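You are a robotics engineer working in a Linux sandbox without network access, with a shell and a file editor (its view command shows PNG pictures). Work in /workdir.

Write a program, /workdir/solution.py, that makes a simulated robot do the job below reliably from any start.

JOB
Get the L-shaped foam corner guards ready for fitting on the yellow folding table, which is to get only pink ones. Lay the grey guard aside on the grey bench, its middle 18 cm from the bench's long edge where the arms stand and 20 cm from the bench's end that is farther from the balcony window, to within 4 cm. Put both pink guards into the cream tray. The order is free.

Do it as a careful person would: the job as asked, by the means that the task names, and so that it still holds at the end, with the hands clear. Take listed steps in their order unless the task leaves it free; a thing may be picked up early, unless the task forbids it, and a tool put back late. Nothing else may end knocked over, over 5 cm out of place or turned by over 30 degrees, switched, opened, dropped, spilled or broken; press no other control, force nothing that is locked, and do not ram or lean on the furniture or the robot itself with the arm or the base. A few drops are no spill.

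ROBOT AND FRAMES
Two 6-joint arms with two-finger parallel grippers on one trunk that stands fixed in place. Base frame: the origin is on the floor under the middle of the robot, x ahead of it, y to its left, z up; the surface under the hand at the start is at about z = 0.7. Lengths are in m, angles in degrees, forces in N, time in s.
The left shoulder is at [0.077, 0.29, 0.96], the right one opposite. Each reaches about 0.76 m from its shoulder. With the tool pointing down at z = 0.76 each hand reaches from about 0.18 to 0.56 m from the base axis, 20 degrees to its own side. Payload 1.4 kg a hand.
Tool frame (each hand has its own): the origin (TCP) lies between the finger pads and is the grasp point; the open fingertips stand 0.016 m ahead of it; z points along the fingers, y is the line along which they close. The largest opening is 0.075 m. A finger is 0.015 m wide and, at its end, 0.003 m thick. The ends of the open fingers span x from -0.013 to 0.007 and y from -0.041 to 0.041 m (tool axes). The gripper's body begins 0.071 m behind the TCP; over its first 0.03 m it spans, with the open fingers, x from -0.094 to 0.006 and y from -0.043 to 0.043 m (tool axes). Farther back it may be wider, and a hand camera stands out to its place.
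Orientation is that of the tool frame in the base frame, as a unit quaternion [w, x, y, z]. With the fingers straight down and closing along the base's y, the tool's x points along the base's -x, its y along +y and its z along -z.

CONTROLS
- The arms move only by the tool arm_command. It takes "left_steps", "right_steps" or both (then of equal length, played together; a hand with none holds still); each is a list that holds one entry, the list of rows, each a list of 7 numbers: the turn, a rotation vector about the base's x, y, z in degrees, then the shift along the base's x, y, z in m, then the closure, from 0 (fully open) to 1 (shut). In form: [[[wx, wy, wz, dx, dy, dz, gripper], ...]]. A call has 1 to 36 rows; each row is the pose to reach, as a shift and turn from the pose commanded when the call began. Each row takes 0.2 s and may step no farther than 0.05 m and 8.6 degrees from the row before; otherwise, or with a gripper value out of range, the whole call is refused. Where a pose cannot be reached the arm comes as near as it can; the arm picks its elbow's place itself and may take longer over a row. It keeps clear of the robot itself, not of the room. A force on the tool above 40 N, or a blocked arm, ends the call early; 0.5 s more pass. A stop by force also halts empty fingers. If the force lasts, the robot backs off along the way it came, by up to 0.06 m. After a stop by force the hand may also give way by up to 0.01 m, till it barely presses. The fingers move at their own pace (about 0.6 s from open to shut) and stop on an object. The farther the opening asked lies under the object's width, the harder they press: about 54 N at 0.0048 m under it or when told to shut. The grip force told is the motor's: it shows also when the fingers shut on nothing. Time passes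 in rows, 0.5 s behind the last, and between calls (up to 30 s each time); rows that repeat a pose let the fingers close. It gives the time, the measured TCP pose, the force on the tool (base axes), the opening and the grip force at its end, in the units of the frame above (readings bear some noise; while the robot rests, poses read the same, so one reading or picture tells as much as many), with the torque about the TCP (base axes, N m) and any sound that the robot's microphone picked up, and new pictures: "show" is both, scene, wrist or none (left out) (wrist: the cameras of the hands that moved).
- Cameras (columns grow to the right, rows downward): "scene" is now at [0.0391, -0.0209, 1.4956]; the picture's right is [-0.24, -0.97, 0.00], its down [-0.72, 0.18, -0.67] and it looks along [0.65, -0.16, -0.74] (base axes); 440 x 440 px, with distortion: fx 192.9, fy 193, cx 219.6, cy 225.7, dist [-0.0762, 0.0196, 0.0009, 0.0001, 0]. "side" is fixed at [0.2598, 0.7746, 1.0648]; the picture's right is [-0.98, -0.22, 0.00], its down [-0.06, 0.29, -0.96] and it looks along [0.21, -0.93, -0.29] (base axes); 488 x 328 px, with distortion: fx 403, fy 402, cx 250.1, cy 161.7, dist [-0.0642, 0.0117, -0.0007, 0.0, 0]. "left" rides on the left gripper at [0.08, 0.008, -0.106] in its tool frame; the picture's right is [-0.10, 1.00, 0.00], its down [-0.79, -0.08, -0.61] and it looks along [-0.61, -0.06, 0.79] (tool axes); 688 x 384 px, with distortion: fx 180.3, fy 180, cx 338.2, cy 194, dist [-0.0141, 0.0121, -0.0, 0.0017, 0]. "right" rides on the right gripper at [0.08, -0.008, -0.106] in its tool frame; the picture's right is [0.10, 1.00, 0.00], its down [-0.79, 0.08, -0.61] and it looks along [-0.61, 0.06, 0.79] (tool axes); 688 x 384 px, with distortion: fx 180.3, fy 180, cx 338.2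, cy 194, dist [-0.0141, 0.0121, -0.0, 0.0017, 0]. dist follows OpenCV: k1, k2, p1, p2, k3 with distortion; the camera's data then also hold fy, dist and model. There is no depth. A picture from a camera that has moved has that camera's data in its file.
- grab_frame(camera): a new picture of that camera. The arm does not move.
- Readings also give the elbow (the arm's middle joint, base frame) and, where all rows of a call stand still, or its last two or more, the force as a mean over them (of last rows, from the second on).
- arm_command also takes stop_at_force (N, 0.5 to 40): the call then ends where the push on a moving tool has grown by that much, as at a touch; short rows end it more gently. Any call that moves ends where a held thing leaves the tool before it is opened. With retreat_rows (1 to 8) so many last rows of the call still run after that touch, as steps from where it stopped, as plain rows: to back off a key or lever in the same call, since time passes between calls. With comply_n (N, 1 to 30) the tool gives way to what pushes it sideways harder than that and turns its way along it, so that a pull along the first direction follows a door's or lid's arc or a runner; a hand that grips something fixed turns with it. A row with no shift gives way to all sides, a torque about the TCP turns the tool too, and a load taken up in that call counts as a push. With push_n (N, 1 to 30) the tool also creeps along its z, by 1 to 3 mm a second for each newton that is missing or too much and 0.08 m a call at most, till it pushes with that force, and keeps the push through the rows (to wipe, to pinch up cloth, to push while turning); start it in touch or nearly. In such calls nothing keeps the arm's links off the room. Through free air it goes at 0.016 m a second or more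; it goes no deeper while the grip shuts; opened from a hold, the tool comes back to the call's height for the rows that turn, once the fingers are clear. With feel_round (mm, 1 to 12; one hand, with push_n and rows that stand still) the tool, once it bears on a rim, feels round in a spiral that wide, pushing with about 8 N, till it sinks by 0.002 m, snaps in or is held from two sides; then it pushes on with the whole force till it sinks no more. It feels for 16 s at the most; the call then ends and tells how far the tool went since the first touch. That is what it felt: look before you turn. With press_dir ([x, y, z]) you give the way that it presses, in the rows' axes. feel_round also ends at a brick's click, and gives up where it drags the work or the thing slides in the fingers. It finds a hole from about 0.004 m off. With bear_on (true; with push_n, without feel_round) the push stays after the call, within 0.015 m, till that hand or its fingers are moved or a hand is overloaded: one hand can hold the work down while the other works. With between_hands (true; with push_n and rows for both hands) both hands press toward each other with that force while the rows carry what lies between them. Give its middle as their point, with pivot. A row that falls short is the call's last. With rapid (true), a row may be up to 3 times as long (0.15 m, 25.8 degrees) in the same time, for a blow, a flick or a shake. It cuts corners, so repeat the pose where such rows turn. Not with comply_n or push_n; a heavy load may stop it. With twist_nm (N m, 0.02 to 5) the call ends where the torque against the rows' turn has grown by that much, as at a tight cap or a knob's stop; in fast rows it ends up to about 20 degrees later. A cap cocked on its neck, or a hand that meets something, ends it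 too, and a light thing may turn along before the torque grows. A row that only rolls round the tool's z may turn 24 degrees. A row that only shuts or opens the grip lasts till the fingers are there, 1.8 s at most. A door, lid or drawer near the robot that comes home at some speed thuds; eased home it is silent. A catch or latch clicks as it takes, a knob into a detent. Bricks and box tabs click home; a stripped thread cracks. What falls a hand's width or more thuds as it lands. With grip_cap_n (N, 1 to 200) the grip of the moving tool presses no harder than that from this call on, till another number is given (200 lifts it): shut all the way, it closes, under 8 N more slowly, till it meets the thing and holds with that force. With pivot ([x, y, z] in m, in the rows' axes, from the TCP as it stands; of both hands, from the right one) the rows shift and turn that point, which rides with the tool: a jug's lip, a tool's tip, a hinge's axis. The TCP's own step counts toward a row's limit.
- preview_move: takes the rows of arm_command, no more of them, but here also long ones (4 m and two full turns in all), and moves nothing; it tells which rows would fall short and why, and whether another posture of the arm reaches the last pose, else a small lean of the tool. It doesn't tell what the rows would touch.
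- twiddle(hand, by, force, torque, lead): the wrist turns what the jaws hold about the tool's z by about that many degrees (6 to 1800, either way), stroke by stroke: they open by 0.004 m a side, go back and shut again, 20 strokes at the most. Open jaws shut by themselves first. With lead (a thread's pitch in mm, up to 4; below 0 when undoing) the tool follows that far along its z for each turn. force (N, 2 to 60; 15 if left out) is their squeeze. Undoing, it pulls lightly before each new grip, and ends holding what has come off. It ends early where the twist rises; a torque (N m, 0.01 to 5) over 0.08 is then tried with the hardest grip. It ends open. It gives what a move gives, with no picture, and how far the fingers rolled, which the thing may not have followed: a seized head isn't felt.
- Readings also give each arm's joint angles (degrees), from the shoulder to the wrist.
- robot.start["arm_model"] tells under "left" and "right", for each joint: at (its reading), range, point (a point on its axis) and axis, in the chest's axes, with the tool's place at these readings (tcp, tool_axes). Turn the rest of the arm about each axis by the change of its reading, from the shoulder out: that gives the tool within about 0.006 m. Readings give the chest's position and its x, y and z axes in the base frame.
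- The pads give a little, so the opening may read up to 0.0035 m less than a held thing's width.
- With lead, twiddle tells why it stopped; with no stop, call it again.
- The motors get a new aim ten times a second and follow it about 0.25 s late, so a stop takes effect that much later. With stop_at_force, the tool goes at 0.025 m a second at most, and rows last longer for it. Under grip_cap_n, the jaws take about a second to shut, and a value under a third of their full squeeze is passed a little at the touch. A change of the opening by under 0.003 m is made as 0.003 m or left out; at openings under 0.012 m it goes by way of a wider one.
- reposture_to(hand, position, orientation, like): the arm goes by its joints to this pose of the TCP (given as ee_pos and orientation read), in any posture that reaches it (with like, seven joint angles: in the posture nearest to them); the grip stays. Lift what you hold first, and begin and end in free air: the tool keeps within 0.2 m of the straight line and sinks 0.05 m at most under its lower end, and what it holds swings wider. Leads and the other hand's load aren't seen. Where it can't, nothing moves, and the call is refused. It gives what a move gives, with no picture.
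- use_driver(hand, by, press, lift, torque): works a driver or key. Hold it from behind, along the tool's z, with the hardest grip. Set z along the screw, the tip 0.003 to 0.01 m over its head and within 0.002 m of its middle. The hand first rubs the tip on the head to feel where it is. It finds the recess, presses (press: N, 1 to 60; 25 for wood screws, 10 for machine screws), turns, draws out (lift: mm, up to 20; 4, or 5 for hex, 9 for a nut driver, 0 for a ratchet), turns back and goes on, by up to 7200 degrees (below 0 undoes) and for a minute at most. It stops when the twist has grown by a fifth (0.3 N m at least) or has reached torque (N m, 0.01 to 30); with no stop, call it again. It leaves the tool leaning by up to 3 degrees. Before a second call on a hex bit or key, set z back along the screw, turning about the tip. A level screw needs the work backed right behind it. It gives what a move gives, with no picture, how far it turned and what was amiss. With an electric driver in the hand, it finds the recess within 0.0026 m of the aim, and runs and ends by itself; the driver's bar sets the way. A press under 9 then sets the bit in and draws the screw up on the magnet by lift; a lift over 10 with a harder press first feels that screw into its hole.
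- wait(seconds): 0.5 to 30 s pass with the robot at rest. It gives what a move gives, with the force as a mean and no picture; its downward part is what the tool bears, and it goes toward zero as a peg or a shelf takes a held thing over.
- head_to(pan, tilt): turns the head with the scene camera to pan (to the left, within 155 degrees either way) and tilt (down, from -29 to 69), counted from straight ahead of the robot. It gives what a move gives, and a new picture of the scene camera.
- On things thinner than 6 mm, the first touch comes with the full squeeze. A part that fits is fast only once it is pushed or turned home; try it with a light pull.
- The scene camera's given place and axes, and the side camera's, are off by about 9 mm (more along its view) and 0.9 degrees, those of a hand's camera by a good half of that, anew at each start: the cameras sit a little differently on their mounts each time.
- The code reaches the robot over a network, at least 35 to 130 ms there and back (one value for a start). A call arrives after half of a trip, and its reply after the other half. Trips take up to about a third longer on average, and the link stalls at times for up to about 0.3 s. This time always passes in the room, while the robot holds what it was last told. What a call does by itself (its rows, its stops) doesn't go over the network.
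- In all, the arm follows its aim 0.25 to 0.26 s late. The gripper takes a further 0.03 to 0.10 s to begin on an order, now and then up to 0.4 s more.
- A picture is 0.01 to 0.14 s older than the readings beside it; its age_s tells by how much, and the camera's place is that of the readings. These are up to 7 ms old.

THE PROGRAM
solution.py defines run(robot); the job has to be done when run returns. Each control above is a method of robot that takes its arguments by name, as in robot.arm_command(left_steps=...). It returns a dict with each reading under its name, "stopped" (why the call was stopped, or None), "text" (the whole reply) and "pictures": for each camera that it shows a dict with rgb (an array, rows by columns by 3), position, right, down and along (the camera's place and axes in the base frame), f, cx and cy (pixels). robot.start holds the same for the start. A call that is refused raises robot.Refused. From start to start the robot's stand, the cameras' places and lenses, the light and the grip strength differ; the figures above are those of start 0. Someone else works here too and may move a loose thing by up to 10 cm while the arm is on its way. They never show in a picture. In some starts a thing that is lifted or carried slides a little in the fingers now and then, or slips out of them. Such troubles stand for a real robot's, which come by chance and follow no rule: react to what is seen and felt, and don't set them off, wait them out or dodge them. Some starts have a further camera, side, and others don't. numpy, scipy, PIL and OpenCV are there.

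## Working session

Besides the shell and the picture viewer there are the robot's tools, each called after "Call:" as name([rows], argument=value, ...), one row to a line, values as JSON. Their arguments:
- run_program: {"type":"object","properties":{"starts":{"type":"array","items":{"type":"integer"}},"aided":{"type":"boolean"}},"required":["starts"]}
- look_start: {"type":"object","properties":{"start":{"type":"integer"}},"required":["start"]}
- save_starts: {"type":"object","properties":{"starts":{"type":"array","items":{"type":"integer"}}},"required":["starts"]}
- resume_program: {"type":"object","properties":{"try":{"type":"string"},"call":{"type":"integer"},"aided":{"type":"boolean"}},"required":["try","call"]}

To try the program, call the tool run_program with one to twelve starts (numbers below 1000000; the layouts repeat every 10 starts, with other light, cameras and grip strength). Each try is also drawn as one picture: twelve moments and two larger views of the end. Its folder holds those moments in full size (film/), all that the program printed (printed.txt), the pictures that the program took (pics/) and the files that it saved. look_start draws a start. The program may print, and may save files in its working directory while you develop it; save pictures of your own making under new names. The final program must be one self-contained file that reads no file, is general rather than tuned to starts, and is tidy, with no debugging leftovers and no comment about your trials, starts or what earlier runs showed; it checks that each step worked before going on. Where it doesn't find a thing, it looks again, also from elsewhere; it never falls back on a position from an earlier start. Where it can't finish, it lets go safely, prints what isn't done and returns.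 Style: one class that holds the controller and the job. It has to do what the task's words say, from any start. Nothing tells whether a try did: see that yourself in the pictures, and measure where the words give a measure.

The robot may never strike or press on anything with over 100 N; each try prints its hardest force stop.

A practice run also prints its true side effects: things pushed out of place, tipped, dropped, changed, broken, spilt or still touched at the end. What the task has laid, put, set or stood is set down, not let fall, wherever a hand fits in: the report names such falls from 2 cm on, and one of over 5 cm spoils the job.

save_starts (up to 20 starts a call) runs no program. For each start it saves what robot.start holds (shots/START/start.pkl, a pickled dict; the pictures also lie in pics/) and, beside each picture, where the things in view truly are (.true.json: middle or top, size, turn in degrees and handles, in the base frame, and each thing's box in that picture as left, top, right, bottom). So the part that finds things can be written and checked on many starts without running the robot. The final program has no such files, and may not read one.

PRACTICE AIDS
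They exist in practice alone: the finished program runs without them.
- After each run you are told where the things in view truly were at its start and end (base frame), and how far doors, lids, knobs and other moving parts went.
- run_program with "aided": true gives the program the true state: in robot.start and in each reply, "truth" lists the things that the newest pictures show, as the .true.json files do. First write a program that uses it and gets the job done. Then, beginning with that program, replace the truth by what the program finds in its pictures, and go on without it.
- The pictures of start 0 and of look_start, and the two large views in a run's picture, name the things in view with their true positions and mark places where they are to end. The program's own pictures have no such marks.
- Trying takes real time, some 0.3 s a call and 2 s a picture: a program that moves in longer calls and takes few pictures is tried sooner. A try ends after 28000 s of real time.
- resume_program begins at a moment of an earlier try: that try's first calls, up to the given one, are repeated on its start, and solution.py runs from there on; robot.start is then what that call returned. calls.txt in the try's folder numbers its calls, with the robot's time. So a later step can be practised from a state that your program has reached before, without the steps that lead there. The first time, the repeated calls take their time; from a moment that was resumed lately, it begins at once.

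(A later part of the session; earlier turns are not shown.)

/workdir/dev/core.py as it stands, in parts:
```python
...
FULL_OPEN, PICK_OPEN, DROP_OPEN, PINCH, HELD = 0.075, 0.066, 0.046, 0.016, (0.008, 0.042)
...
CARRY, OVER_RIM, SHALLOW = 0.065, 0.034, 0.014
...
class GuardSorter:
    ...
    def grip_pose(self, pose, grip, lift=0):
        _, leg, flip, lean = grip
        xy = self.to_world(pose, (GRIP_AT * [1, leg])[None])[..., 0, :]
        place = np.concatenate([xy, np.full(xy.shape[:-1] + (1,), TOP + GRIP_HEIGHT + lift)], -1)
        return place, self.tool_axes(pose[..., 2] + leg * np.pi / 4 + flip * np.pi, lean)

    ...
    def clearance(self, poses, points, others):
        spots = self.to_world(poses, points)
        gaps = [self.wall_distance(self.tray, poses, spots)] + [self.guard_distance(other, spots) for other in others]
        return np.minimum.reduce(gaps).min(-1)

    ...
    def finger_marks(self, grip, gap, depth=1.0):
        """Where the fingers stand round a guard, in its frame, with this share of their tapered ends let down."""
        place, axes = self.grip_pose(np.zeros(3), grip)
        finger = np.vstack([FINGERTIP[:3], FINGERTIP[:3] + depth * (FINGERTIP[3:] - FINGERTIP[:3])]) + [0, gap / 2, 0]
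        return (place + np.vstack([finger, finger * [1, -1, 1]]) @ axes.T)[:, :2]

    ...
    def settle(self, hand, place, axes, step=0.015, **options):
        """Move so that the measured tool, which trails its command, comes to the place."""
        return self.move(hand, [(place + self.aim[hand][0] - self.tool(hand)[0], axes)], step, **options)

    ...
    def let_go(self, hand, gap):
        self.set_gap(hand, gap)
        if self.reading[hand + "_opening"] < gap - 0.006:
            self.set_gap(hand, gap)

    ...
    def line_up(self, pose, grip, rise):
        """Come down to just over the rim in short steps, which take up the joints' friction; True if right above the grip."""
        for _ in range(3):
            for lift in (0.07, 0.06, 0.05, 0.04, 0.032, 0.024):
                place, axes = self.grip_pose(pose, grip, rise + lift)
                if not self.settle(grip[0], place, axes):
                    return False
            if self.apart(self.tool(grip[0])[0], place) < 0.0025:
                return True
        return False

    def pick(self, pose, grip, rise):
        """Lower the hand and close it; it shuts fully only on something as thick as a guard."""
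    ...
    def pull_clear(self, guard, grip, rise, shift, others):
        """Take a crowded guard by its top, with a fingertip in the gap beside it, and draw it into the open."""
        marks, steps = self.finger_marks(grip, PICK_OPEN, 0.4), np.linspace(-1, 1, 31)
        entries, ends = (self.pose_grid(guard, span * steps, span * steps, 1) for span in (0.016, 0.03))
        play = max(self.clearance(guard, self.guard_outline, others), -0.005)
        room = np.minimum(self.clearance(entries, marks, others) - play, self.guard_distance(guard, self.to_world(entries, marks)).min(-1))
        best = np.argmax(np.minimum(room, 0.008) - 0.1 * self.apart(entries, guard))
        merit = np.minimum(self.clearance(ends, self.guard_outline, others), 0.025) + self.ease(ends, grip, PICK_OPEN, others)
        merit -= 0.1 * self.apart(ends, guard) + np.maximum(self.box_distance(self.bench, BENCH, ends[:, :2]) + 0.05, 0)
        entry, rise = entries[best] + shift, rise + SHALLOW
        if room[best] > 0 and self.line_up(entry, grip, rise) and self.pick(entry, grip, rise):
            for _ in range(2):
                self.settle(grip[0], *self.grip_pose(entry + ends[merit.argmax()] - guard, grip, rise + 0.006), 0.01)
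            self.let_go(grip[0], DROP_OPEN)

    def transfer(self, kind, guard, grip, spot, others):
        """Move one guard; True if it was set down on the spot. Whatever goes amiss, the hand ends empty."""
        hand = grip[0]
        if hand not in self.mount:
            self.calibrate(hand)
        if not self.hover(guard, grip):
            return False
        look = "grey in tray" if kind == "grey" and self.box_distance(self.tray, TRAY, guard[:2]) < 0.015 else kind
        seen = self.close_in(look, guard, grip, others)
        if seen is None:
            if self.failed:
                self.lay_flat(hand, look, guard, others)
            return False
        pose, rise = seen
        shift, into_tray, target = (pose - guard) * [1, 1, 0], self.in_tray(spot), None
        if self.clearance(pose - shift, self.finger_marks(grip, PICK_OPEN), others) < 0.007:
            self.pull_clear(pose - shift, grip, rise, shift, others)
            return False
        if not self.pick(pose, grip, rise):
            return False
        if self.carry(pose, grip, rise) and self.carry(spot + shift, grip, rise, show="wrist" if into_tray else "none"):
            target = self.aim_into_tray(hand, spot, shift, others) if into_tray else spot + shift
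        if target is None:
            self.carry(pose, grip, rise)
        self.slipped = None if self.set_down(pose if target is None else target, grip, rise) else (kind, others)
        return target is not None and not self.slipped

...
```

```bash
cd /workdir && grep -v "> scan\|> spot" runs/015_start5/debug.txt | cut -c1-190 | head -95
```

```text
  1   51.2 head_to {'pan': -8, 'tilt': 55}
      truth spare corner guard [0.539, -0.133, 0.719] 2.0 90
      truth corner guard [0.492, 0.07, 0.717] 0.0 90
      truth guard tray [0.49, -0.13, 0.717] 0.0 0
      truth corner guard [0.512, 0.23, 0.717] 0.0 90
      > survey bench [0.4586 0.0521 -0.2] tray [0.4860 -0.1309 -0.2] grey [0.5400 -0.1306 20.4] pinks ([0.4861 0.0637 -4.5], [0.5077 0.2272 -0.7]) offset [0. 0. 0.]
      > next_move (grey, [0.5400 -0.1306 20.4], (right, 1, 0, 30), [0.5024 -0.3280 29.8])
  2   57.2 calibrate/transfer    right  [ 0.4078 -0.1053  0.9009] [-2.7, -2.9, -0.2] 0.0661 0.1 
      > calibrate [ 6.8 -0.2  1.1]
  3   60.2 hover/transfer        right  [ 0.4971 -0.1231  0.8466] [-5.1, -1.1, -0.1] 0.0661 0.1 
  4   61.4 hover/transfer        right  [ 0.5231 -0.1135  0.8068] [-7.0, -1.6, 1.6] 0.0661 0.1 
      > sight_guard guess [0.5400 -0.1306 20.4] -> ([0.5380 -0.1308 0.6], 0.007)
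  5   63.6 close_in/transfer     right  [ 0.5497 -0.1061  0.767 ] [-3.5, -0.9, 1.0] 0.0661 0.0 
      > sight_guard guess [0.5380 -0.1308 0.6] -> ([0.5355 -0.1272 1.0], 0.008)
  6   65.8 line_up/pull_clear    right  [ 0.5326 -0.0999  0.805 ] [5.9, 1.3, -0.7] 0.0661 0.0 
  7   66.8 line_up/pull_clear    right  [ 0.531  -0.1002  0.8042] [5.7, 0.0, -0.9] 0.0661 0.1 
  8   67.9 line_up/pull_clear    right  [ 0.5298 -0.0991  0.8002] [3.4, 0.0, -0.7] 0.0661 0.0 
  9   69.1 line_up/pull_clear    right  [ 0.5328 -0.0984  0.7936] [-0.8, -0.3, 1.9] 0.0661 0.0 
 10   70.4 line_up/pull_clear    right  [ 0.5302 -0.0996  0.7755] [0.0, -0.5, 2.0] 0.0661 0.1 
 11   71.4 line_up/pull_clear    right  [ 0.5299 -0.1     0.7675] [-2.8, -1.1, 2.0] 0.0661 0.1 
      > line_up True aim [ 0.5307 -0.0999  0.7444]
 12   72.6 pick/pull_clear       right  [ 0.5308 -0.1004  0.7456] [-0.3, 1.0, 1.9] 0.0661 0.0 
 13   76.8 set_gap/pick          right  [ 0.5311 -0.1     0.7447] [3.1, 2.5, 0.8] 0.0274 8.7 
      > pick True aim [ 0.5307 -0.0999  0.7444]
 14   78.4 pull_clear/transfer   right  [ 0.5049 -0.1018  0.7433] [7.5, 2.4, -0.2] 0.0258 6.1 
 15   80.0 pull_clear/transfer   right  [ 0.4984 -0.1007  0.7474] [2.0, 0.5, -2.2] 0.0224 5.8 
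 16   81.4 set_gap/let_go        right  [ 0.4982 -0.1014  0.7472] [3.3, 0.6, -1.5] 0.0462 0.0 
      > pull_clear [0.5400 -0.1306 1.0]
      > transfer slipped False
 17   82.8 park/survey           right  [ 0.492  -0.1043  0.7925] [0.8, 0.7, -3.7] 0.0462 0.0 
 18   87.1 park/survey           right  [ 0.2221 -0.5504  0.9503] [-1.7, 3.7, -1.8] 0.0462 0.1 
 19   88.2 head_to {'pan': -8, 'tilt': 55}
      truth spare corner guard [0.503, -0.13, 0.719] 17.0 90
      truth corner guard [0.492, 0.07, 0.717] 0.0 90
      truth guard tray [0.482, -0.133, 0.717] 0.0 0
      truth corner guard [0.512, 0.23, 0.717] 0.0 90
      > survey bench [0.4569 0.0517 -0.2] tray [0.4740 -0.1343 -0.5] grey [0.4975 -0.1322 15.2] pinks ([0.4875 0.0719 3.7], [0.5074 0.2259 -1.3]) offset [-2. -0.  0.]
      > next_move (grey, [0.4975 -0.1322 15.2], (right, 1, 0, 25), [0.4908 -0.3534 14.8])
 20   95.2 hover/transfer        right  [ 0.458  -0.1273  0.8463] [-4.7, -1.4, 0.3] 0.0664 0.0 
 21   96.5 hover/transfer        right  [ 0.4831 -0.1166  0.8072] [-4.0, -2.0, 0.7] 0.0664 0.1 
      > sight_guard guess [0.4975 -0.1322 15.2] -> ([0.5015 -0.1255 15.7], 0.006)
 22   98.5 close_in/transfer     right  [ 0.5048 -0.0993  0.7658] [-4.4, -2.6, 1.3] 0.0664 0.1 
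      > sight_guard guess [0.5015 -0.1255 15.7] -> ([0.4993 -0.1244 15.5], 0.007)
 23  100.4 pick/transfer         right  [ 0.5078 -0.0951  0.733 ] [0.1, -0.7, 2.5] 0.0664 0.1 
 24  101.4 pick/transfer         right  [ 0.5018 -0.0976  0.7261] [0.9, -0.1, 1.3] 0.0664 0.1 
 25  105.6 set_gap/pick          right  [ 0.5022 -0.097   0.725 ] [-0.7, -0.9, 1.0] 0.0272 3.7 
      > pick True aim [ 0.5028 -0.0973  0.7289]
 26  107.0 carry/transfer        right  [ 0.4993 -0.1004  0.7861] [-1.0, -0.3, -2.5] 0.026 4.5 
 27  109.7 carry/transfer        right  [ 0.4946 -0.3202  0.7913] [-1.8, 1.1, -2.1] 0.026 4.7 
 28  110.9 set_down/transfer     right  [ 0.502  -0.3193  0.7789] [-1.6, 0.1, 0.9] 0.026 4.4 
 29  112.5 set_down/transfer     right  [ 0.4987 -0.3198  0.7297] [0.5, -0.2, 1.5] 0.026 4.8 
 30  114.0 set_gap/let_go        right  [ 0.4976 -0.319   0.7286] [-2.0, -0.1, 2.4] 0.0459 0.1 
      > transfer slipped False
 31  115.6 park/survey           right  [ 0.4903 -0.3182  0.7932] [-1.3, 0.2, -1.9] 0.0459 0.0 
 32  120.4 park/survey           right  [ 0.2219 -0.5493  0.9509] [-0.3, 0.2, -0.5] 0.0459 0.0 
 33  121.5 head_to {'pan': -8, 'tilt': 55}
      truth spare corner guard [0.495, -0.339, 0.717] 26.0 90
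      truth corner guard [0.492, 0.07, 0.717] 0.0 90
      truth guard tray [0.481, -0.132, 0.717] 0.0 0
      truth corner guard [0.512, 0.23, 0.717] 0.0 90
      > survey bench [0.4612 0.0600 -0.1] tray [0.4782 -0.1273 -0.4] grey [0.4924 -0.3345 25.7] pinks ([0.4915 0.0778 3.9], [0.5146 0.2375 3.5]) offset [2. 6. 0.]
      > next_move (pink, [0.4915 0.0778 3.9], (left, -1, 0, 30), [0.4535 -0.0772 314.6])
 34  129.7 calibrate/transfer    left   [0.4102 0.1009 0.9002] [-3.1, 3.3, -0.3] 0.0661 0.1 
      > calibrate [-0.2 -1.1  5.6]
 35  132.1 hover/transfer        left   [0.4585 0.0775 0.8439] [-6.5, 1.2, -0.8] 0.0661 0.0 
 36  133.3 hover/transfer        left   [0.484  0.064  0.8038] [-4.1, 1.5, 0.6] 0.0661 0.1 
      > sight_guard guess [0.4915 0.0778 3.9] -> ([0.4909 0.0685 2.4], 0.003)
 37  135.4 close_in/transfer     left   [0.5041 0.0443 0.7642] [-4.5, 2.7, 2.0] 0.0661 0.0 
      > sight_guard guess [0.4909 0.0685 2.4] -> ([0.4887 0.0636 2.4], 0.004)
 38  137.3 pick/transfer         left   [0.5043 0.037  0.7293] [0.3, -0.1, 1.0] 0.0661 0.1 
 39  138.3 pick/transfer         left   [0.5005 0.039  0.7245] [1.0, -0.1, 0.3] 0.0661 0.1 
 40  142.3 set_gap/pick          left   [0.5    0.0388 0.7238] [0.6, -1.1, 1.0] 0.0274 4.8 
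      > pick True aim [0.5004 0.0389 0.7257]
 41  143.7 carry/transfer        left   [0.4997 0.0415 0.7833] [-4.0, 2.6, -1.7] 0.0246 6.8 
 42  146.0 carry/transfer        left   [ 0.4414 -0.1146  0.7956] [-6.8, 6.1, 1.0] 0.0246 6.0 
      > sight_tray guess [0.4753 -0.1415 -0.4] -> [0.4780 -0.1360 2.2]
 43  148.7 set_down/transfer     left   [ 0.442  -0.1165  0.7694] [-0.5, 1.6, 1.5] 0.0246 6.7 
 44  150.1 set_down/transfer     left   [ 0.442  -0.1139  0.7267] [-0.2, 0.1, 2.0] 0.0246 6.3 
 45  151.6 set_gap/let_go        left   [ 0.4422 -0.114   0.7264] [0.2, -0.1, 1.0] 0.0456 0.1 
      > transfer slipped False
 46  153.4 park/survey           left   [ 0.4374 -0.108   0.7876] [-3.8, 2.5, -2.3] 0.0456 0.1 
 47  158.8 park/survey           left   [0.2198 0.5468 0.951 ] [-1.8, -3.9, -2.4] 0.0456 0.0 
 48  160.0 head_to {'pan': -8, 'tilt': 55}
      truth spare corner guard [0.495, -0.339, 0.717] 26.0 90
      truth corner guard [0.455, -0.083, 0.719] -50.0 90
      truth guard tray [0.481, -0.132, 0.717] 0.0 0
      truth corner guard [0.512, 0.23, 0.717] 0.0 90
      > survey bench [0.4608 0.0481 -0.1] tray [0.4771 -0.1368 -0.3] grey [0.4922 -0.3446 25.9] pinks ([0.5130 0.2271 -1.3], [0.4527 -0.0901 313.0]) offset [ 1. -3.  0.]
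      > next_move (pink, [0.5130 0.2271 -1.3], (left, 1, 0, 25), [0.4160 0.1282 -0.1])
 49  166.0 hover/transfer        left   [0.4711 0.258  0.8435] [-4.1, 1.8, -0.3] 0.0658 0.1 
 50  167.2 hover/transfer        left   [0.5007 0.2541 0.8049] [-4.6, 0.9, -0.1] 0.0658 0.0 
      > sight_guard guess [0.5130 0.2271 -1.3] -> ([0.5171 0.2290 2.5], 0.003)
 51  169.3 close_in/transfer     left   [0.5268 0.2536 0.7632] [-5.0, 1.8, 1.2] 0.0658 0.1 
      > sight_guard guess [0.5171 0.2290 2.5] -> ([0.5151 0.2278 3.2], 0.002)
 52  171.2 pick/transfer         left   [0.5293 0.2526 0.7262] [0.1, -0.8, 1.3] 0.0658 0.1 
```

```bash
cd /workdir && python3 - <<'E'
s=open('dev/core.py').read()
def rep(old,new,n=1):
    global s
    assert s.count(old)==n,(s.count(old),old)
    s=s.replace(old,new)
def between(a,b): return s[s.index(a):s.index(b)]
rep('''            for lift in (0.07, 0.06, 0.05, 0.04, 0.032, 0.024):
                place, axes = self.grip_pose(pose, grip, rise + lift)
''','''            for lift in (0.05, 0.04, 0.03, 0.02, 0.012, 0.004):
                place, axes = self.grip_pose(pose, grip, rise + OVER_RIM + lift)
''')
rep(between("        entry, rise = entries[best]","    def transfer(self"),'''        entry, way = entries[best] + shift, ends[merit.argmax()] - guard
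        if room[best] > 0 and self.line_up(entry, grip, rise) and self.pick(entry, grip, rise + SHALLOW):
            for pose, lift in ((entry, 0.012), (entry + way, 0.012), (entry + way, 0.002)):
                self.settle(grip[0], *self.grip_pose(pose, grip, rise + SHALLOW + lift), 0.01)
            self.let_go(grip[0], DROP_OPEN)

''')
rep('''        if self.clearance(pose - shift, self.finger_marks(grip, PICK_OPEN), others) < 0.007:
            self.pull_clear(pose - shift, grip, rise, shift, others)
            return False
        if not self.pick(pose, grip, rise):
            return False
''','''        room = self.clearance(pose - shift, self.finger_marks(grip, PICK_OPEN), others)
        if room < 0.006:
            self.pull_clear(pose - shift, grip, rise, shift, others)
            return False
        if not ((room > 0.012 or self.line_up(pose, grip, rise)) and self.pick(pose, grip, rise)):
            return False
''')
open('dev/core.py','w').write(s)
E
cat dev/core.py dev/wrap.py > solution.py; python3 -c "import solution"
```

```text
(no output)
```

Call:
resume_program(try="013_start5", call=42, aided=true)

```text
start 5: the program ran to its end; ended at 465 s after 130 calls; force stops 0; side effects: guard tray was pushed out of place; picture: runs/016_start5/film.png
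truly, at the start (base frame, m): spare corner guard middle [0.512, -0.13, 0.719], turned -90.0 degrees; grey bench top [0.465, 0.055, 0.7], turned -90.0 degrees; corner guard middle [0.492, 0.07, 0.717], turned -90.0 degrees; guard tray middle [0.49, -0.13, 0.717], turned -90.0 degrees; corner guard middle [0.512, 0.23, 0.717], turned -90.0 degrees
truly, at the end (base frame, m): spare corner guard middle [0.495, -0.343, 0.717], turned 173.0 degrees; grey bench top [0.465, 0.055, 0.7], turned -90.0 degrees; corner guard middle [0.413, -0.073, 0.719], turned -79.0 degrees; guard tray middle [0.464, -0.044, 0.717], turned -127.0 degrees; corner guard middle [0.495, -0.043, 0.719], turned -124.0 degrees
Done: the grey guard lies aside and both pink guards are in the tray.
```

Call:
resume_program(try="013_start5", call=85, aided=true)

```text
start 5: the program ran to its end; ended at 543 s after 131 calls; force stops 0; side effects: guard tray was pushed out of place; picture: runs/017_start5/film.png
truly, at the start (base frame, m): spare corner guard middle [0.512, -0.13, 0.719], turned -90.0 degrees; grey bench top [0.465, 0.055, 0.7], turned -90.0 degrees; corner guard middle [0.492, 0.07, 0.717], turned -90.0 degrees; guard tray middle [0.49, -0.13, 0.717], turned -90.0 degrees; corner guard middle [0.512, 0.23, 0.717], turned -90.0 degrees
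truly, at the end (base frame, m): spare corner guard middle [0.495, -0.338, 0.717], turned 177.0 degrees; grey bench top [0.465, 0.055, 0.7], turned -90.0 degrees; corner guard middle [0.469, 0.047, 0.719], turned -112.0 degrees; guard tray middle [0.447, 0.08, 0.717], turned -110.0 degrees; corner guard middle [0.426, 0.134, 0.719], turned -67.0 degrees
Done: the grey guard lies aside and both pink guards are in the tray.
```

```bash
cd /workdir && for r in 016 017; do echo "=== $r"; grep -v "> scan\|> spot\|park/\|hover/\|line_up/\|calibrate\|set_down/\|head_to" runs/${r}_start5/debug.txt | cut -c1-170 | head -90; done
```

```text
=== 016
      truth spare corner guard [0.466, -0.096, 0.719] -82.0 90
      truth corner guard [0.501, 0.081, 0.717] 5.0 90
      truth guard tray [0.453, -0.048, 0.717] -40.0 0
      truth corner guard [0.512, 0.23, 0.717] 0.0 90
      > survey bench [0.4593 0.0512 -0.1] tray [0.4488 -0.0487 -40.2] grey [0.4646 -0.0982 275.3] pinks ([0.4989 0.0844 5.0], [0.5115 0.2292 -0.8]) offset [0. 0. 0.]
      > next_move (grey, [0.4646 -0.0982 275.3], (right, -1, 1, 25), [0.4933 -0.3539 269.9])
      > sight_guard guess [0.4646 -0.0982 275.3] -> ([0.4598 -0.1015 275.4], 0.009)
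  5  124.5 close_in/transfer     right  [ 0.4351 -0.1141  0.7672] [-5.2, -2.9, 2.4] 0.0664 0.1 
      > sight_guard guess [0.4598 -0.1015 275.4] -> ([0.4649 -0.0922 275.5], 0.008)
      > line_up True aim [ 0.4408 -0.1052  0.7301]
 12  133.5 pick/transfer         right  [ 0.4414 -0.1049  0.7305] [-0.3, 1.0, 2.1] 0.0664 0.0 
 13  137.6 set_gap/pick          right  [ 0.4402 -0.1061  0.7281] [-2.0, 0.6, 1.2] 0.0274 4.1 
      > pick True aim [ 0.4408 -0.1052  0.7301]
 14  139.0 carry/transfer        right  [ 0.4368 -0.1079  0.7879] [0.9, -0.7, -2.7] 0.0263 4.6 
 15  142.1 carry/transfer        right  [ 0.4656 -0.3603  0.7973] [-5.7, 2.1, 0.8] 0.0249 4.8 
 18  146.2 set_gap/let_go        right  [ 0.4685 -0.3587  0.7302] [1.1, -0.7, 1.1] 0.0459 0.1 
      > transfer slipped False
      truth spare corner guard [0.495, -0.343, 0.717] 263.0 90
      truth corner guard [0.501, 0.081, 0.717] 5.0 90
      truth guard tray [0.453, -0.048, 0.717] -40.0 0
      truth corner guard [0.512, 0.23, 0.717] 0.0 90
      > survey bench [0.4542 0.0478 -0.2] tray [0.4441 -0.0510 -40.0] grey [0.4848 -0.3488 264.3] pinks ([0.4925 0.0817 5.2], [0.5061 0.2276 1.3]) offset [-5. -3.  0.]
      > next_move (pink, [0.4925 0.0817 5.2], (left, 1, 0, 25), [0.3928 -0.0733 5.0])
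      > sight_guard guess [0.4925 0.0817 5.2] -> ([0.5067 0.0791 7.6], 0.003)
 25  168.6 close_in/transfer     left   [0.5158 0.1033 0.7627] [-5.8, 1.9, 0.8] 0.0661 0.0 
      > sight_guard guess [0.5067 0.0791 7.6] -> ([0.5057 0.0760 9.1], 0.003)
 26  170.5 pick/transfer         left   [0.5138 0.1031 0.7278] [-1.1, 1.2, 2.0] 0.0661 0.1 
 27  173.9 set_gap/pick          left   [0.5125 0.105  0.7239] [-7.7, 4.0, 2.4] 0.0283 6.7 
      > pick True aim [0.5122 0.1026 0.7249]
 28  175.4 carry/transfer        left   [0.509  0.1053 0.7807] [0.3, -1.0, -2.3] 0.0252 6.2 
 29  177.8 carry/transfer        left   [ 0.4154 -0.0513  0.7952] [-3.0, 4.5, 0.6] 0.0252 5.8 
      > sight_tray guess [0.4572 -0.0567 -40.0] -> [0.4529 -0.0562 -38.1]
 32  183.8 set_gap/let_go        left   [ 0.4104 -0.0558  0.7261] [-3.4, 5.0, 2.1] 0.0462 0.1 
      > transfer slipped False
      truth spare corner guard [0.495, -0.343, 0.717] 263.0 90
      truth corner guard [0.4, -0.074, 0.719] 9.0 90
      truth guard tray [0.453, -0.048, 0.717] -40.0 0
      truth corner guard [0.512, 0.23, 0.717] 0.0 90
      > survey bench [0.4681 0.0465 -0.2] tray [0.4571 -0.0539 -40.1] grey [0.4985 -0.3507 263.6] pinks ([0.4030 -0.0852 4.7], [0.5185 0.2218 4.0]) offset [ 9. -6.  0.]
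      > next_move (pink, [0.5185 0.2218 4.0], (left, -1, 0, 30), [0.4917 -0.0438 4.9])
      > sight_guard guess [0.5185 0.2218 4.0] -> ([0.5104 0.2275 1.9], -0.000)
 38  201.8 close_in/transfer     left   [0.5222 0.2015 0.7597] [-4.2, 0.3, 2.2] 0.0661 0.0 
      > sight_guard guess [0.5104 0.2275 1.9] -> ([0.5098 0.2286 2.3], 0.001)
 39  203.8 pick/transfer         left   [0.527  0.2024 0.7275] [0.9, -0.3, 2.9] 0.0661 0.1 
 40  204.9 pick/transfer         left   [0.5193 0.2042 0.7208] [0.7, -0.7, 1.6] 0.0661 0.1 
 41  209.0 set_gap/pick          left   [0.52   0.2042 0.7208] [-1.5, -0.3, 0.6] 0.0274 3.7 
      > pick True aim [0.5214 0.2039 0.7227]
 42  210.9 carry/transfer        left   [0.5191 0.2032 0.7809] [-1.0, 0.5, -1.8] 0.0252 5.5 
 43  214.0 carry/transfer        left   [ 0.4967 -0.0613  0.7926] [-6.7, 5.6, 0.5] 0.0238 6.3 
      > sight_tray guess [0.4483 -0.0470 -40.1] -> [0.4493 -0.0546 -37.2]
     TEXT ['stopped in row 4 (left hand): the held thing left the tool; the commanded pose is now the measured one']
 47  222.4 set_gap/let_go        left   [ 0.5043 -0.069   0.7355] [-4.0, 3.7, 2.8] 0.0462 0.0 
      > transfer slipped True
      truth spare corner guard [0.495, -0.343, 0.717] 263.0 90
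      truth corner guard [0.399, -0.072, 0.719] 10.0 90
      truth guard tray [0.451, -0.044, 0.717] -39.0 0
      truth corner guard [0.503, -0.027, 0.728] 56.0 132
      > survey bench [0.4604 0.0506 -0.2] tray [0.4472 -0.0458 -39.3] grey [0.4911 -0.3460 263.7] pinks ([0.3937 -0.0758 11.3], [0.5032 -0.0275 250.7]) offset [ 1. -0.  0
      > next_move (pink, [0.5032 -0.0275 250.7], (left, -1, 1, 30), [0.4739 -0.0290 200.7])
      > sight_guard guess [0.5032 -0.0275 250.7] -> ([0.5221 -0.0238 257.3], 0.004)
 53  240.0 close_in/transfer     left   [ 0.4969 -0.0301  0.7647] [-6.9, 6.4, 0.4] 0.0661 0.1 
      > sight_guard guess [0.5221 -0.0238 257.3] -> None
      > sight_leaning guess [0.5032 -0.0275 250.7] -> ([0.4950 -0.0480 108.9], 0.046)
 56  249.3 lay_flat/transfer     left   [ 0.4698 -0.0488  0.8084] [-4.3, 3.1, -0.8] 0.0661 0.1 
 57  250.7 pick/lay_flat         left   [ 0.4769 -0.054   0.7872] [0.8, -1.1, 3.4] 0.0661 0.1 
      > pick False aim [ 0.4678 -0.0461  0.7685]
      > transfer slipped True
      truth spare corner guard [0.495, -0.343, 0.717] 263.0 90
      truth corner guard [0.405, -0.074, 0.719] 9.0 90
      truth guard tray [0.457, -0.048, 0.717] -40.0 0
      truth corner guard [0.511, -0.03, 0.728] 54.0 132
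      > survey bench [0.4789 0.0557 -0.2] tray [0.4709 -0.0455 -39.9] grey [0.5096 -0.3417 263.9] pinks ([0.4185 -0.0762 5.4], [0.5312 -0.0255 7.8]) offset [20.  4.  0.]
      > next_move (pink, [0.5312 -0.0255 7.8], (right, -1, 0, 30), [0.5055 -0.0353 5.1])
      > sight_guard guess [0.5312 -0.0255 7.8] -> None
      > sight_leaning guess [0.5312 -0.0255 7.8] -> None
      > transfer slipped True
      truth spare corner guard [0.495, -0.343, 0.717] 263.0 90
      truth corner guard [0.405, -0.074, 0.719] 9.0 90
      truth guard tray [0.457, -0.048, 0.717] -40.0 0
      truth corner guard [0.511, -0.03, 0.728] 54.0 132
      > survey bench [0.4793 0.0540 -0.2] tray [0.4715 -0.0457 -39.9] grey [0.5096 -0.3416 264.0] pinks ([0.4193 -0.0748 10.7], [0.5314 -0.0255 5.5]) offset [20.  4.  0.]
      > next_move (pink, [0.5314 -0.0255 5.5], (right, 1, 0, 30), [0.5061 -0.0356 5.1])
      > sight_guard guess [0.5314 -0.0255 5.5] -> ([0.5142 -0.0133 24.4], -0.002)
 67  285.3 close_in/transfer     right  [0.5164 0.0156 0.7602] [-4.2, -2.7, 1.1] 0.0658 0.0 
      > sight_guard guess [0.5142 -0.0133 24.4] -> None
      > sight_leaning guess [0.5314 -0.0255 5.5] -> ([0.5035 -0.0174 42.5], 0.033)
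 70  294.3 lay_flat/transfer     right  [0.4997 0.0092 0.7951] [-6.2, -3.8, 0.7] 0.0658 0.1 
 71  295.8 pick/lay_flat         right  [0.4943 0.01   0.7586] [-0.4, -0.7, 1.8] 0.0658 0.2 
 72  300.5 set_gap/pick          right  [0.4932 0.0105 0.7543] [0.7, 0.4, 1.3] 0.0174 4.3 
 73  302.1 set_gap/let_go        right  [0.4931 0.0105 0.7543] [-1.8, -1.2, 1.1] 0.0664 0.1 
=== 017
      truth spare corner guard [0.495, -0.338, 0.717] 267.0 90
      truth corner guard [0.436, 0.192, 0.726] 56.0 132
      truth guard tray [0.444, 0.066, 0.717] -18.0 0
      truth corner guard [0.512, 0.23, 0.717] 0.0 90
      > survey bench [0.4592 0.0501 -0.1] tray [0.4392 0.0648 -18.4] grey [0.4892 -0.3409 267.5] pinks ([0.5075 0.2238 -10.3], [0.4372 0.2029 33.8]) offset [0. 0. 0.]
      > next_move (pink, [0.4372 0.2029 33.8], (left, 1, 0, 30), [0.3981 0.0363 11.6])
      > sight_guard guess [0.4372 0.2029 33.8] -> ([0.4512 0.2168 27.5], -0.002)
  5  247.0 close_in/transfer     left   [0.4495 0.2452 0.7568] [-3.2, 0.8, 1.9] 0.0655 0.2 
      > sight_guard guess [0.4512 0.2168 27.5] -> ([0.4447 0.2257 37.6], 0.008)
      > line_up True aim [0.4299 0.2501 0.7303]
 12  255.8 pick/pull_clear       left   [0.4304 0.2494 0.7448] [0.1, 0.0, 1.7] 0.0655 0.1 
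 13  260.0 set_gap/pick          left   [0.4298 0.2493 0.7429] [-0.1, -1.1, -0.1] 0.0165 0.0 
 14  261.6 set_gap/let_go        left   [0.4297 0.2492 0.7428] [0.3, 0.2, 0.6] 0.0664 0.0 
      > pick False aim [0.4299 0.2501 0.7443]
      > pull_clear [0.4372 0.2029 37.6]
      > transfer slipped False
      truth spare corner guard [0.495, -0.338, 0.717] 267.0 90
      truth corner guard [0.436, 0.192, 0.726] 56.0 132
      truth guard tray [0.444, 0.066, 0.717] -18.0 0
      truth corner guard [0.512, 0.23, 0.717] 0.0 90
      > survey bench [0.4727 0.0646 -0.2] tray [0.4529 0.0790 -18.4] grey [0.5027 -0.3270 268.2] pinks ([0.5197 0.2382 -4.8], [0.4524 0.2185 28.4]) offset [14. 14.  0.]
      > next_move (pink, [0.4524 0.2185 28.4], (left, 1, 0, 30), [0.4435 0.3247 29.8])
      > sight_guard guess [0.4524 0.2185 28.4] -> ([0.4461 0.2034 26.6], -0.002)
 20  279.0 close_in/transfer     left   [0.4454 0.2338 0.7584] [-2.7, 1.9, 0.9] 0.0664 0.0 
      > sight_guard guess [0.4461 0.2034 26.6] -> ([0.4437 0.2099 35.9], 0.009)
      > line_up True aim [0.4259 0.2308 0.7313]
 27  287.9 pick/pull_clear       left   [0.4272 0.2305 0.7454] [-0.2, -1.1, 1.4] 0.0664 0.0 
 28  292.6 set_gap/pick          left   [0.4261 0.231  0.7437] [-1.0, 0.7, 1.2] 0.0162 2.8 
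 29  294.2 set_gap/let_go        left   [0.4259 0.2307 0.7436] [-1.8, -0.1, 1.4] 0.0655 0.1 
      > pick False aim [0.4259 0.2308 0.7453]
      > pull_clear [0.4524 0.2185 35.9]
      > transfer slipped False
      truth spare corner guard [0.495, -0.338, 0.717] 267.0 90
      truth corner guard [0.434, 0.196, 0.726] 69.0 132
      truth guard tray [0.444, 0.066, 0.717] -18.0 0
      truth corner guard [0.512, 0.23, 0.717] 0.0 90
      > survey bench [0.4663 0.0511 -0.2] tray [0.4468 0.0643 -18.5] grey [0.4961 -0.3418 267.5] pinks ([0.5190 0.2303 2.1], [0.4604 0.2011 94.0]) offset [ 8. -1.  0.]
      > next_move (pink, [0.4604 0.2011 94.0], (left, -1, 0, 30), [0.4370 0.2911 89.8])
      > sight_guard guess [0.4604 0.2011 94.0] -> None
      > sight_leaning guess [0.4604 0.2011 94.0] -> ([0.4324 0.1802 -61.1], 0.022)
 37  320.0 lay_flat/transfer     left   [0.4597 0.183  0.7834] [-3.3, 1.3, 1.6] 0.0655 0.1 
 38  321.5 pick/lay_flat         left   [0.4652 0.1816 0.7474] [1.0, -0.7, 2.0] 0.0655 0.1 
 39  322.5 pick/lay_flat         left   [0.4579 0.1836 0.7415] [1.4, -1.0, 0.7] 0.0655 0.1 
 40  326.8 set_gap/pick          left   [0.4573 0.1824 0.7414] [-0.7, -0.9, 0.9] 0.0154 0.1 
 41  328.4 set_gap/let_go        left   [0.4574 0.1827 0.7415] [1.2, -0.1, 1.2] 0.0658 0.0 
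      > pick False aim [0.4596 0.1831 0.7445]
      > transfer slipped False
      truth spare corner guard [0.495, -0.338, 0.717] 267.0 90
      truth corner guard [0.442, 0.214, 0.726] 54.0 132
      truth guard tray [0.447, 0.082, 0.717] -20.0 0
      truth corner guard [0.512, 0.23, 0.717] 0.0 90
      > survey bench [0.4667 0.0538 -0.1] tray [0.4500 0.0793 -20.0] grey [0.4964 -0.3409 267.0] pinks ([0.5138 0.2234 1.1], [0.4600 0.2182 20.4]) offset [ 8. -1.  0.]
      > next_move (pink, [0.4600 0.2182 20.4], (left, 1, 0, 30), [0.4363 -0.1061 299.9])
      > sight_guard guess [0.4600 0.2182 20.4] -> ([0.4512 0.2223 23.4], 0.002)
 47  345.6 close_in/transfer     left   [0.4537 0.2489 0.7625] [-1.0, -0.9, -0.3] 0.0658 0.0 
      > sight_guard guess [0.4512 0.2223 23.4] -> ([0.4512 0.2306 32.8], 0.011)
      > line_up True aim [0.4409 0.2642 0.7329]
 54  354.2 pick/pull_clear       left   [0.4435 0.2638 0.7484] [-1.0, -1.1, 2.1] 0.0658 0.0 
 55  358.7 set_gap/pick          left   [0.4425 0.2639 0.7459] [1.4, -0.2, 0.3] 0.0179 0.1 
 56  360.3 set_gap/let_go        left   [0.4424 0.264  0.7459] [-1.1, -0.9, 0.6] 0.0658 0.1 
      > pick False aim [0.4409 0.2642 0.7469]
      > pull_clear [0.4600 0.2182 32.8]
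      > transfer slipped False
      truth spare corner guard [0.495, -0.338, 0.717] 267.0 90
      truth corner guard [0.442, 0.214, 0.726] 54.0 132
      truth guard tray [0.447, 0.082, 0.717] -20.0 0
      truth corner guard [0.512, 0.23, 0.717] 0.0 90
      > survey bench [0.4578 0.0537 -0.1] tray [0.4412 0.0837 -20.1] grey [0.4878 -0.3381 267.8] pinks ([0.5041 0.2262 -3.9], [0.4432 0.2241 27.6]) offset [-1.  3.  0.]
      > next_move (pink, [0.4432 0.2241 27.6], (left, -1, 0, 30), [0.4124 -0.1062 29.9])
      > sight_guard guess [0.4432 0.2241 27.6] -> ([0.5079 0.2298 3.7], -0.000)
      > sight_leaning guess [0.4432 0.2241 27.6] -> ([0.4402 0.2383 -204.4], 0.032)
 64  385.0 lay_flat/transfer     left   [0.4207 0.2188 0.7921] [-3.4, 1.1, 0.7] 0.0658 0.0 
 65  386.4 pick/lay_flat         left   [0.4256 0.2174 0.7571] [-0.2, 0.7, 1.0] 0.0658 0.1 
 66  387.4 pick/lay_flat         left   [0.4218 0.2188 0.7536] [2.1, -1.5, 2.3] 0.0655 0.0 
 67  391.7 set_gap/pick          left   [0.4202 0.2212 0.7517] [-1.2, -0.2, 0.2] 0.0176 0.0 
 68  393.1 set_gap/let_go        left   [0.4202 0.2213 0.7517] [-0.4, 0.7, 0.6] 0.0658 0.0 
      > pick False aim [0.4201 0.2197 0.7539]
      > transfer slipped False
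      truth spare corner guard [0.495, -0.338, 0.717] 267.0 90
      truth corner guard [0.465, 0.241, 0.717] -14.0 90
      truth guard tray [0.447, 0.08, 0.717] -20.0 0
      truth corner guard [0.513, 0.23, 0.717] 0.0 90
      > survey bench [0.4576 0.0535 -0.1] tray [0.4411 0.0831 -20.2] grey [0.4874 -0.3379 267.9] pinks ([0.5121 0.2366 -1.8], [0.4608 0.2477 356.6]) offset [-1.  3.  0.]
      > next_move (pink, [0.4608 0.2477 356.6], (left, 1, 0, 25), [0.4123 -0.0864 299.9])
      > sight_guard guess [0.4608 0.2477 356.6] -> ([0.4686 0.2400 349.7], -0.005)
 74  410.3 close_in/transfer     left   [0.4871 0.2654 0.7559] [-1.1, -0.6, 2.0] 0.0658 0.0 
      > sight_guard guess [0.4686 0.2400 349.7] -> ([0.4678 0.2365 348.8], 0.002)
      > line_up True aim [0.4698 0.2694 0.7235]
 81  419.0 pick/pull_clear       left   [0.4704 0.2693 0.7398] [0.4, -0.6, 2.1] 0.0658 0.1 
 82  423.0 set_gap/pick          left   [0.4686 0.2685 0.7364] [1.2, -0.2, 1.2] 0.028 4.5 
```

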